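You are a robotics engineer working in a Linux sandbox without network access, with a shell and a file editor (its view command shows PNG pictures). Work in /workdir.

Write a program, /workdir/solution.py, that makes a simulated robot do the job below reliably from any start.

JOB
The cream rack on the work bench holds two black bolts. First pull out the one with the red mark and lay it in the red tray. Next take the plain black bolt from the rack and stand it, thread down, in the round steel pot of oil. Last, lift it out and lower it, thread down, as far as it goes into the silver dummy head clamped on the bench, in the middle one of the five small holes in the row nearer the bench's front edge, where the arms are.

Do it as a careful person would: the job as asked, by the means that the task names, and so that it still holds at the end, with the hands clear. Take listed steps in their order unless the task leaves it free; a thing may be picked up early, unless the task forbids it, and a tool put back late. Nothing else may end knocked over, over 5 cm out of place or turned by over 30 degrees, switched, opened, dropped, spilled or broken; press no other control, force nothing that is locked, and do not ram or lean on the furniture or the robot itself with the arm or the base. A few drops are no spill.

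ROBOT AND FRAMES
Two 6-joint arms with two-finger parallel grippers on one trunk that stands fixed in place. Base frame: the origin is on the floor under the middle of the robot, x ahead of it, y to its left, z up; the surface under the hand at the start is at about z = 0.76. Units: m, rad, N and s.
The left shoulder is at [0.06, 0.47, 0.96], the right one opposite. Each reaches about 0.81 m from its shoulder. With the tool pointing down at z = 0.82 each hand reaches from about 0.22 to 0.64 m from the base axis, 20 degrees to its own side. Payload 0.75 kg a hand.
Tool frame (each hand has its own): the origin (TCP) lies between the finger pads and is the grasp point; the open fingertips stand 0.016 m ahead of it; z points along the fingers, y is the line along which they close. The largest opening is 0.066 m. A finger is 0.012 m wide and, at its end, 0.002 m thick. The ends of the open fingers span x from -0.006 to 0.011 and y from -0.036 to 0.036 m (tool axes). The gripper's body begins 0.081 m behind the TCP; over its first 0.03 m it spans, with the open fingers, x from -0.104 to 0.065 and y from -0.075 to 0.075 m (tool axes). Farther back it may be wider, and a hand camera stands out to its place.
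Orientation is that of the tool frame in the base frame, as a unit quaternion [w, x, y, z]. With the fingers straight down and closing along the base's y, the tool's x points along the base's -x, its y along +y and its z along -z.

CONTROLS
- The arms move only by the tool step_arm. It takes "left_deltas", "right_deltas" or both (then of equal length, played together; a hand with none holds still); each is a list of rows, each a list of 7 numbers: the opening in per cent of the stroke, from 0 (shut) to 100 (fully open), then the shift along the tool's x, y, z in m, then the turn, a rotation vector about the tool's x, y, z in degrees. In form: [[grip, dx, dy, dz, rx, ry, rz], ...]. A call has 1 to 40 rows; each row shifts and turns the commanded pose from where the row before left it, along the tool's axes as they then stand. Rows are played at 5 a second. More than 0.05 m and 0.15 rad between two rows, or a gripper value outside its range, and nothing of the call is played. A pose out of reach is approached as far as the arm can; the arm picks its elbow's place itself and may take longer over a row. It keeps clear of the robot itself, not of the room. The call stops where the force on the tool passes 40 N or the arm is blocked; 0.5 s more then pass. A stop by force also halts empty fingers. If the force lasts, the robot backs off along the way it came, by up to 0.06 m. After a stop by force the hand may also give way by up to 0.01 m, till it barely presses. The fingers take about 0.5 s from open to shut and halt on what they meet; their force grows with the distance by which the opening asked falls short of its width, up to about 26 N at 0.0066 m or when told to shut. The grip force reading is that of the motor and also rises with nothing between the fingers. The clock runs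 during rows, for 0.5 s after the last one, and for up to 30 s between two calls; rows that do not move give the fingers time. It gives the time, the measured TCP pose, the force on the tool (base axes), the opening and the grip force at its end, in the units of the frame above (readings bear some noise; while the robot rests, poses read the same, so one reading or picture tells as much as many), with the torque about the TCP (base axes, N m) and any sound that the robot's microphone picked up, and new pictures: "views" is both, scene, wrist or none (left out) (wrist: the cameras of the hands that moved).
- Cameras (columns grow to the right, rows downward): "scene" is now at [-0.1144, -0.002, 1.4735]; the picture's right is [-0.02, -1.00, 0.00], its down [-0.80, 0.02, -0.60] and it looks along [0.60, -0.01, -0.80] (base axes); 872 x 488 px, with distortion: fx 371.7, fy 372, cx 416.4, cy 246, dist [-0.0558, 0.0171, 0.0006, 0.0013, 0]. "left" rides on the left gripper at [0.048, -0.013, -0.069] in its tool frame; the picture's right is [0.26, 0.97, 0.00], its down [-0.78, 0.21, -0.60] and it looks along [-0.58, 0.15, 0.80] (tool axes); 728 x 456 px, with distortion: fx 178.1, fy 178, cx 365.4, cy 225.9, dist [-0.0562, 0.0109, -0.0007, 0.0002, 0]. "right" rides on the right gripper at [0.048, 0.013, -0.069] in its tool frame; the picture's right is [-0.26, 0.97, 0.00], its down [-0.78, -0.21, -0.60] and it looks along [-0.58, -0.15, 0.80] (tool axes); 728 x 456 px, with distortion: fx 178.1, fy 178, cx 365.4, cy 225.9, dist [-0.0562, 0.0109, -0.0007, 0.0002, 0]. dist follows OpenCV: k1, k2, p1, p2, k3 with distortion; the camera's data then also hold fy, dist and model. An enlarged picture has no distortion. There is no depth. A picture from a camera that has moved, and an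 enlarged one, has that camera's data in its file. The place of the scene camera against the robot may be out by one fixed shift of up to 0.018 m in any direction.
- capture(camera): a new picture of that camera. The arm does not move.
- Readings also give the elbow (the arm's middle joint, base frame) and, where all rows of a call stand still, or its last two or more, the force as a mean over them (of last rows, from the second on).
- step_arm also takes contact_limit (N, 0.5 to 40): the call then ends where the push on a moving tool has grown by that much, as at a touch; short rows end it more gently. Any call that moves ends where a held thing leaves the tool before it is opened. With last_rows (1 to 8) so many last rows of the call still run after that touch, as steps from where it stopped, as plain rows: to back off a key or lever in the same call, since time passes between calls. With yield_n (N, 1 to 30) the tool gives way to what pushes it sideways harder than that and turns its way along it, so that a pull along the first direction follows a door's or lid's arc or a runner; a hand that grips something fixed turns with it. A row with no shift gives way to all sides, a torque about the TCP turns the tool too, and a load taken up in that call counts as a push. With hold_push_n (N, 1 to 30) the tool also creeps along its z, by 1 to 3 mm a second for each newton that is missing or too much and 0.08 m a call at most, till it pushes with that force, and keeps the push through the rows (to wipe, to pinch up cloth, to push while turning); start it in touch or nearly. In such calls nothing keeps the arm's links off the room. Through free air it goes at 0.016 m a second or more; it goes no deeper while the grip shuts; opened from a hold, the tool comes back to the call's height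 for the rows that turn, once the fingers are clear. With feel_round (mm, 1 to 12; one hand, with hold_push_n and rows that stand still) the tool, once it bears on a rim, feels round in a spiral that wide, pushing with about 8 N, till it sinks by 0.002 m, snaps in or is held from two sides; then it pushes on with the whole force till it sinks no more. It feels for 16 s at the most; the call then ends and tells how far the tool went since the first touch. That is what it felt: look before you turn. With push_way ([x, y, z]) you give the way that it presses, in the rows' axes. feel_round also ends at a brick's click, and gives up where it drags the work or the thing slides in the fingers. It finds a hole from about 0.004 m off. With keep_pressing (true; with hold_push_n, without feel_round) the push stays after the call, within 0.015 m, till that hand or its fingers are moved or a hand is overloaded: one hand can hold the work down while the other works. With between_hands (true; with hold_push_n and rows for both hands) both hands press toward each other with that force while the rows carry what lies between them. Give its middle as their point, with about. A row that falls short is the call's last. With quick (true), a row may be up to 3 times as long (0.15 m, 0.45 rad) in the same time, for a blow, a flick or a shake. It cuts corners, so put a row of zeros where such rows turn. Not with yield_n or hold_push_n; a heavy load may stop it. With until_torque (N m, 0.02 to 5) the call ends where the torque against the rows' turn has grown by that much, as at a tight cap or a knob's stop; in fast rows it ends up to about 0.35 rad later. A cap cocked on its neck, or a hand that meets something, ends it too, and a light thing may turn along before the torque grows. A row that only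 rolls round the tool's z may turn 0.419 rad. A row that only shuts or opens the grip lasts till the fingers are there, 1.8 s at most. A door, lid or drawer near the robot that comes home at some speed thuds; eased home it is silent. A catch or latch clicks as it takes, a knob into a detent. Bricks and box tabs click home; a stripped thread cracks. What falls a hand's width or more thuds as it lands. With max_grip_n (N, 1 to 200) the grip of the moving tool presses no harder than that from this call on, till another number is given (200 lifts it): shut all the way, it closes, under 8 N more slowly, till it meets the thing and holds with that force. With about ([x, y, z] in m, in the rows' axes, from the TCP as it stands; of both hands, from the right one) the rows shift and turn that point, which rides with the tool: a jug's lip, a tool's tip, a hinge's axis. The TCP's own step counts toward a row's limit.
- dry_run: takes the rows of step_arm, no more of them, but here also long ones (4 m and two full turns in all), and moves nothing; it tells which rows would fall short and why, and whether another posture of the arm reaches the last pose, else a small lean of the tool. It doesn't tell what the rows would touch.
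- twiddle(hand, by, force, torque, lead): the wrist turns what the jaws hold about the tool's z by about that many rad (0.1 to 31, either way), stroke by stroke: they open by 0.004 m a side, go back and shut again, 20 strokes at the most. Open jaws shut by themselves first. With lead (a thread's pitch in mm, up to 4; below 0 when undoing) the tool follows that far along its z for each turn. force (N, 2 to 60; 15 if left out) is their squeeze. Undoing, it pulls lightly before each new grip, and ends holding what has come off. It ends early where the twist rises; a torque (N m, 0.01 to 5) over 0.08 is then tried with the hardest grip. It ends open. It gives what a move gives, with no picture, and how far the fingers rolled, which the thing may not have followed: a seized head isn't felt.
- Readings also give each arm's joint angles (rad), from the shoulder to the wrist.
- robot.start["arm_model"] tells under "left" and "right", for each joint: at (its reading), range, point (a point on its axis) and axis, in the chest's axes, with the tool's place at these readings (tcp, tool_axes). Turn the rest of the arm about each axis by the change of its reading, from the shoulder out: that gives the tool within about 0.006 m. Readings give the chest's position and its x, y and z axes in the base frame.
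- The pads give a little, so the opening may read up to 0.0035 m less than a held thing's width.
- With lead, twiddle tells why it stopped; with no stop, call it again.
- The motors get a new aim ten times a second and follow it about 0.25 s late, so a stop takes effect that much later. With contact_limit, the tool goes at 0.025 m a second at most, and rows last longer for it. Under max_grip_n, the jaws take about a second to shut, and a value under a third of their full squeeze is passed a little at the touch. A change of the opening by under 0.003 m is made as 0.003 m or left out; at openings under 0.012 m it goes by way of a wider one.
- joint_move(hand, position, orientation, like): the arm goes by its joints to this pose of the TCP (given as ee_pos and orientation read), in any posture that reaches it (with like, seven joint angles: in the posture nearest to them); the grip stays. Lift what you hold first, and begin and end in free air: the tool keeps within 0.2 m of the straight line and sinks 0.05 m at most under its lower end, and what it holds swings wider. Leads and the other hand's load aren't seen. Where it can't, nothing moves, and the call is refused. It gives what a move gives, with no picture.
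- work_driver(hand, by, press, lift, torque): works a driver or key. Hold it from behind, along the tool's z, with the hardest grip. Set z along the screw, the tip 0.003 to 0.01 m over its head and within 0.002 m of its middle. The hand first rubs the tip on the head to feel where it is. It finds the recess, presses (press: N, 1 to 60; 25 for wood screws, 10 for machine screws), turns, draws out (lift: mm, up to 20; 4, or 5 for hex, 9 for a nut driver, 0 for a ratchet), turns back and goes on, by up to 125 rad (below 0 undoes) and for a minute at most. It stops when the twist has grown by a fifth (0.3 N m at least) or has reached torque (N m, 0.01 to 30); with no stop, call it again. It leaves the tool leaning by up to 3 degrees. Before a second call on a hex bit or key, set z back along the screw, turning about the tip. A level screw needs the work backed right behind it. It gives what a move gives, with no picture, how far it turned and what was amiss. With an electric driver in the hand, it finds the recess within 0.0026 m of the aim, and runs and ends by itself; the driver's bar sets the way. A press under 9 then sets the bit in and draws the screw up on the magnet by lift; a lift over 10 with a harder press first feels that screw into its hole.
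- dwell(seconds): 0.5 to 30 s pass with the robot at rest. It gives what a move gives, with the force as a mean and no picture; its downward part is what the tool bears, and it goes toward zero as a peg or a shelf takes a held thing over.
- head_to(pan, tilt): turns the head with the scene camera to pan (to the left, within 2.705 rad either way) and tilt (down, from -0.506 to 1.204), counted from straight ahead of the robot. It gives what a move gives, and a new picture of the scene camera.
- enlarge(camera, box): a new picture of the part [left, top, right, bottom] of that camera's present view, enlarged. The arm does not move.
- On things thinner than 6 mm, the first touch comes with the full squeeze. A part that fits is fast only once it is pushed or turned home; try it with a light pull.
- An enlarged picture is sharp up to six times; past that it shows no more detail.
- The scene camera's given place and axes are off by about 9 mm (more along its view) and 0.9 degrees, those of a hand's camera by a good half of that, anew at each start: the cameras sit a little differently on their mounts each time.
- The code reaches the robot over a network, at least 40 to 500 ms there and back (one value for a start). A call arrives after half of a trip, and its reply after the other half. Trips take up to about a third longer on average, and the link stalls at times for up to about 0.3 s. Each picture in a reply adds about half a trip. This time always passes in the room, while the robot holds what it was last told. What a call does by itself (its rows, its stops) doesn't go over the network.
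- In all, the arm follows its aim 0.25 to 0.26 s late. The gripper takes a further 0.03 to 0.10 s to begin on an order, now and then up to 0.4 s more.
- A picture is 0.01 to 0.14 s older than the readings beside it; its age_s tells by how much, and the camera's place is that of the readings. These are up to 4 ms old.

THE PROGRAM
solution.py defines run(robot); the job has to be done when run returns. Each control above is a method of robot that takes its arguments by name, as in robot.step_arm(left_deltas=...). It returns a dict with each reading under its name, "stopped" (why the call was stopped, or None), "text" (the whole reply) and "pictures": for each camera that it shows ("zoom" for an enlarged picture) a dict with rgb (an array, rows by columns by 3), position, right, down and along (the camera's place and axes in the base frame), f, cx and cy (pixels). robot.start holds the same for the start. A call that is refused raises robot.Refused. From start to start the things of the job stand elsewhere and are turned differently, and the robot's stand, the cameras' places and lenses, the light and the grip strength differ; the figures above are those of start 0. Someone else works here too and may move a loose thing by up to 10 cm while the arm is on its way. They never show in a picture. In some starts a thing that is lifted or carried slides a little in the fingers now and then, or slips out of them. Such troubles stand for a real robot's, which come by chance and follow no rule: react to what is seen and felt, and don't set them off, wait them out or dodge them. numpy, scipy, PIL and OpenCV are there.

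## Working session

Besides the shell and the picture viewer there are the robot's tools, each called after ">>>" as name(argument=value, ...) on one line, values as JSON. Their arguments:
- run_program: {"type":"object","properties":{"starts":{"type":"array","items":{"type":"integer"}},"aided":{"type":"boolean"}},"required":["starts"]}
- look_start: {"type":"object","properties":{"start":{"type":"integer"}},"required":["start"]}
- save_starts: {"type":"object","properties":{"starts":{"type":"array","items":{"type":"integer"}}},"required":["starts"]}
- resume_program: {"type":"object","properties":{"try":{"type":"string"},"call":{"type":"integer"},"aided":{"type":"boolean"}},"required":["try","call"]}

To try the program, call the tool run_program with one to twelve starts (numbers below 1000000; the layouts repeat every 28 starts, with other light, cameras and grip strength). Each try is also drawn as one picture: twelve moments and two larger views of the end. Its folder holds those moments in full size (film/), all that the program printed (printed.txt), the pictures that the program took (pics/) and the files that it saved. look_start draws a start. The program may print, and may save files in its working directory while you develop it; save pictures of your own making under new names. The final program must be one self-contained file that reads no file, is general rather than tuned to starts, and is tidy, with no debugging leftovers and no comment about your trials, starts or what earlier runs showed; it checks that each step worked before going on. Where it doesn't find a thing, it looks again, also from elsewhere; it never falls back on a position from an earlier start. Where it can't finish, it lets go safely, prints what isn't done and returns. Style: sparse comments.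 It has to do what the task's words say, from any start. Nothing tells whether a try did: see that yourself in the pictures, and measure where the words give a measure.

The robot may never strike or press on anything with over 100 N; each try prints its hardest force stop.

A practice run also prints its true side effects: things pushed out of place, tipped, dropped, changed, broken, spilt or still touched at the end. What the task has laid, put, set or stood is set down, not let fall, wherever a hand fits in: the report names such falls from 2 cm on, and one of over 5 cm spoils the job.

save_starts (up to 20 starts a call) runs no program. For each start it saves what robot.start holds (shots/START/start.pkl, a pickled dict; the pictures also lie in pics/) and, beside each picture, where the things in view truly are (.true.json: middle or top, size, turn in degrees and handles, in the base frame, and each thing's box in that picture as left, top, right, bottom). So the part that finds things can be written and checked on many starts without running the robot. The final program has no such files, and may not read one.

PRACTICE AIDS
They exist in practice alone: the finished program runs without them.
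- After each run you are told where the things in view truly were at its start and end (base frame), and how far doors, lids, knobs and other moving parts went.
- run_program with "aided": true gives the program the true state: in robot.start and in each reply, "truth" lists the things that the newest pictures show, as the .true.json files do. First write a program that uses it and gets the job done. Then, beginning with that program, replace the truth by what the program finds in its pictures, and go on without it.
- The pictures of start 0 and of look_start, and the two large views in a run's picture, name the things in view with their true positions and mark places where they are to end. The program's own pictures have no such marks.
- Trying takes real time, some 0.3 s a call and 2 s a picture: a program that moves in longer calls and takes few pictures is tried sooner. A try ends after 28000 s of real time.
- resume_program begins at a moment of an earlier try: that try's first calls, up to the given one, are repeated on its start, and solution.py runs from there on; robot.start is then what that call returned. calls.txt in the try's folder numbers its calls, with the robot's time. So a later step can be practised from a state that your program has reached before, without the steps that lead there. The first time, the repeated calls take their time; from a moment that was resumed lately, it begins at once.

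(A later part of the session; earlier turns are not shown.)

View /workdir/tmp/m3.png

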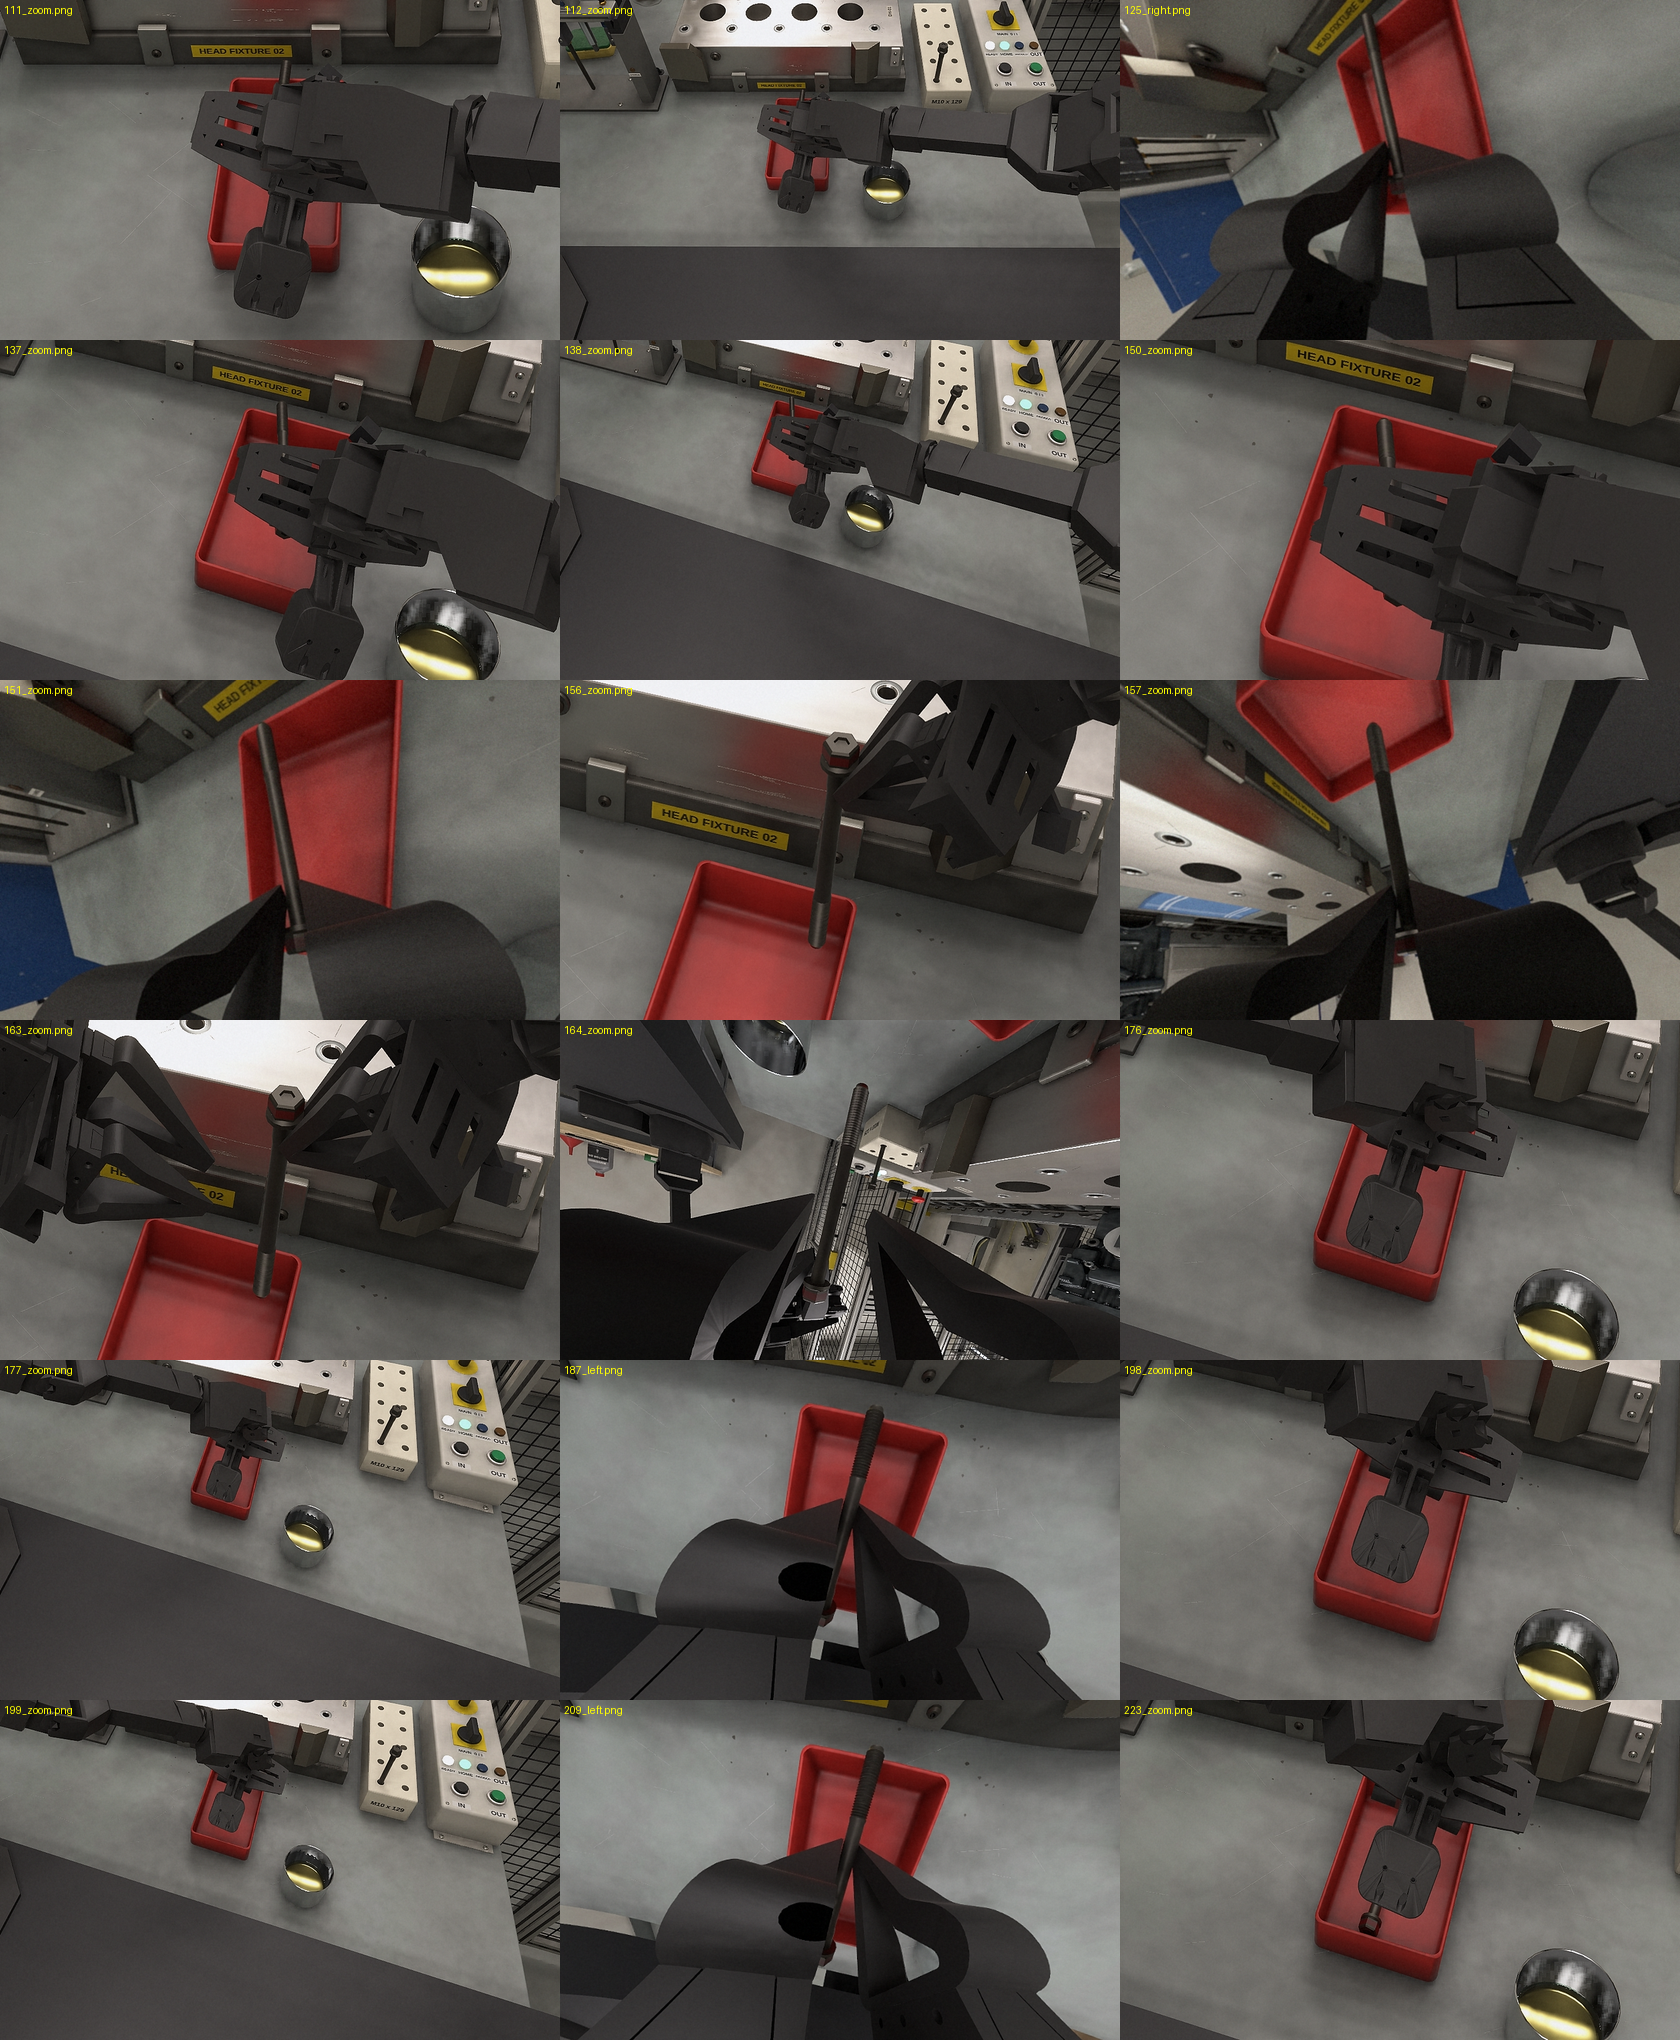

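View /workdir/tmp/m.png

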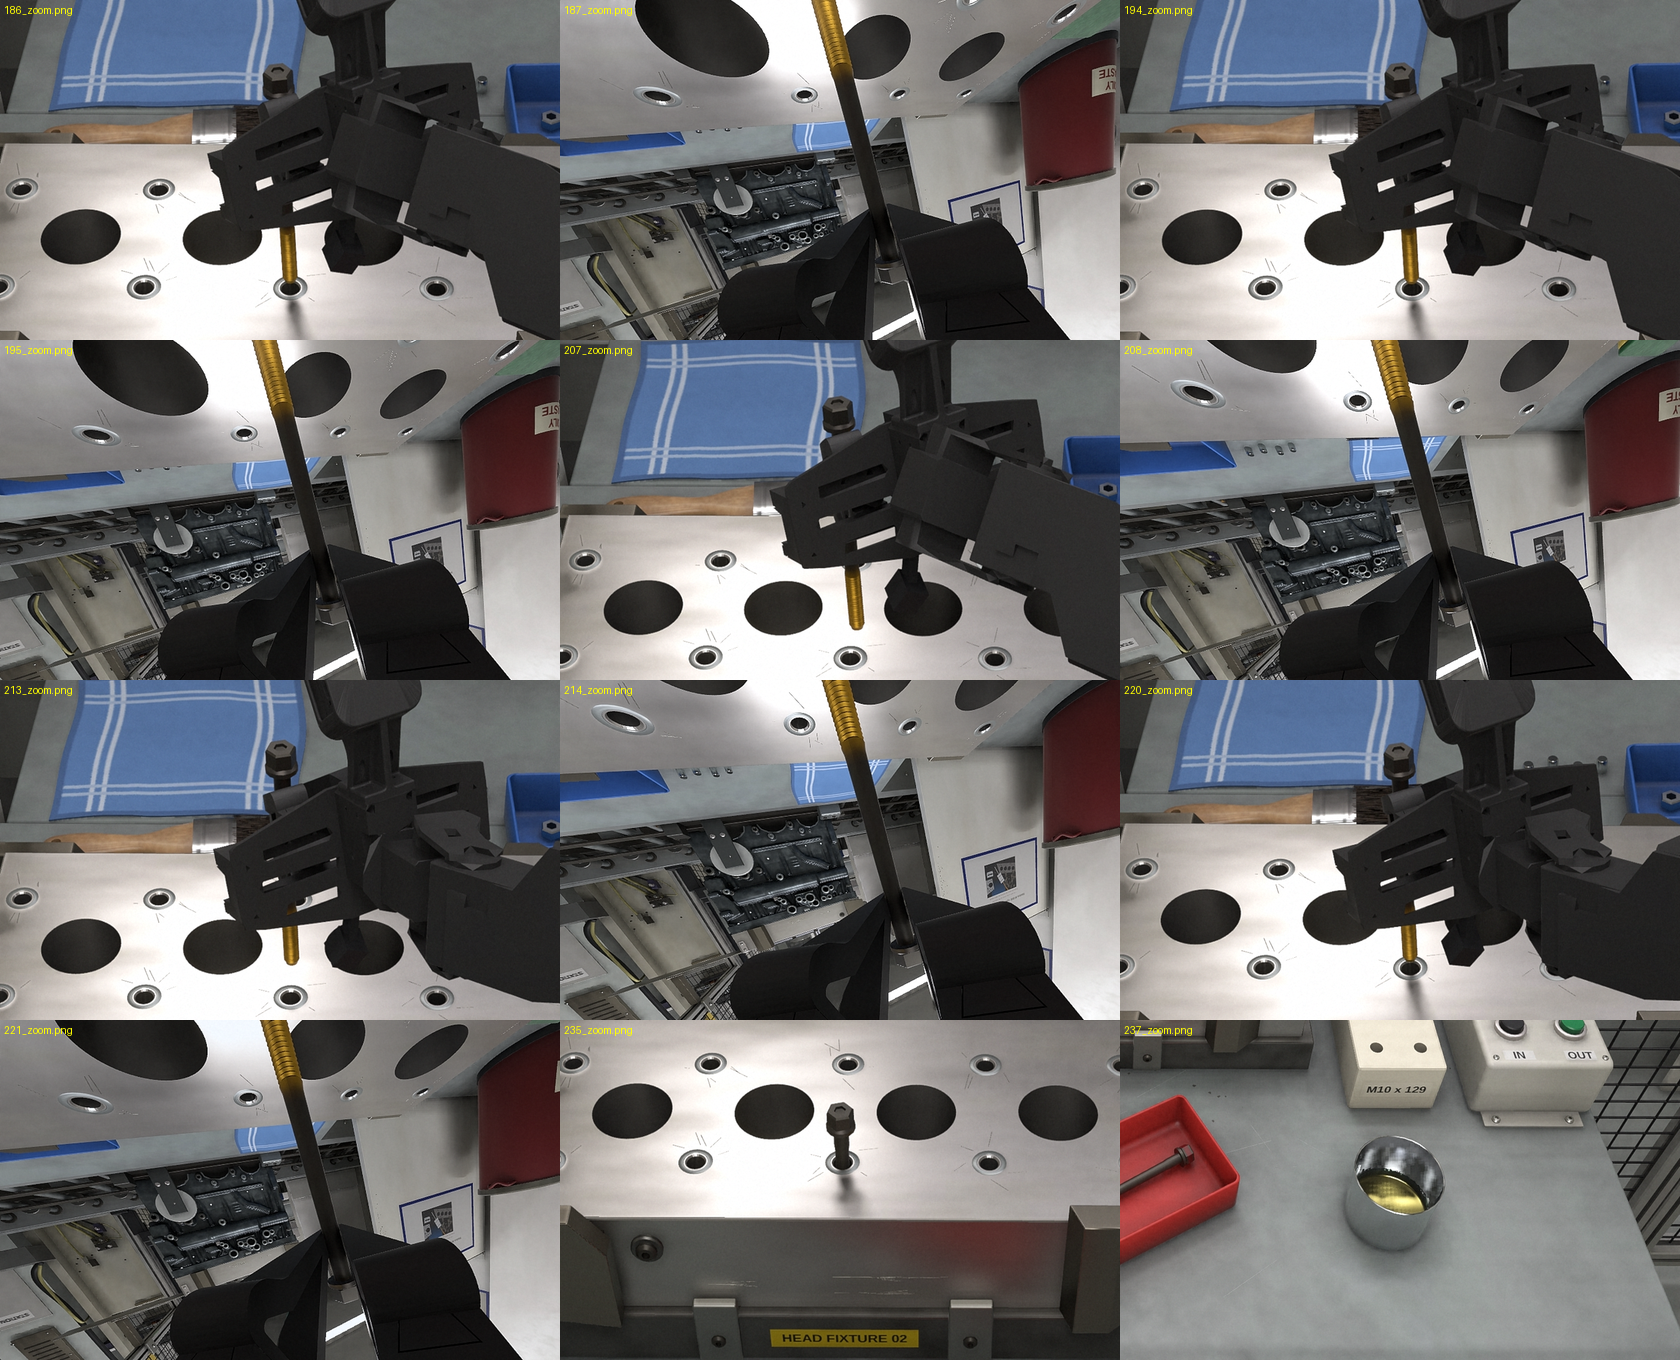

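```bash
cd /workdir && cmp solution.py tmp/cand_062.py && echo "solution.py is the build that was tried"; grep -n '^import\|^from' solution.py; grep -nci 'open(\|sys\.path\|pickle\|truth\|debug' solution.py; grep -c '.\{121,\}' solution.py; python3 -c "import solution; print(solution.run)"; tail -16 solution.py
```

```text
solution.py is the build that was tried
6:import contextlib
7:import functools
8:import itertools
9:from collections import namedtuple
11:import cv2
12:import numpy as np
13:from scipy.ndimage import map_coordinates
14:from scipy.optimize import least_squares
15:from scipy.spatial.transform import Rotation
16:from scipy.special import expit
0
0
<function run at 0x7fbda9ad5f80>

def run(robot):
    job = Job(robot)
    tray, head = (job.lay_in_tray, 'red-marked', job.in_tray), (job.set_in_head, 'plain', job.in_hole)
    steps = {'finding the things on the bench': (job.prepare,),
             'laying the red-marked bolt in the tray': tray,
             'standing the plain bolt in the oil': (job.stand_in_pot, 'plain', job.in_pot),
             'lowering the plain bolt into the dummy head': head,
             'seeing the red-marked bolt still in the tray': (*tray, False),
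             'seeing the plain bolt still in the dummy head': (*head, False)}
    for count, step in enumerate(steps.values()):
        if not job.persist(*step):
            job.give_up()
            print('Not done:', '; '.join(list(steps)[count:]))
            return
    print('Done')
```

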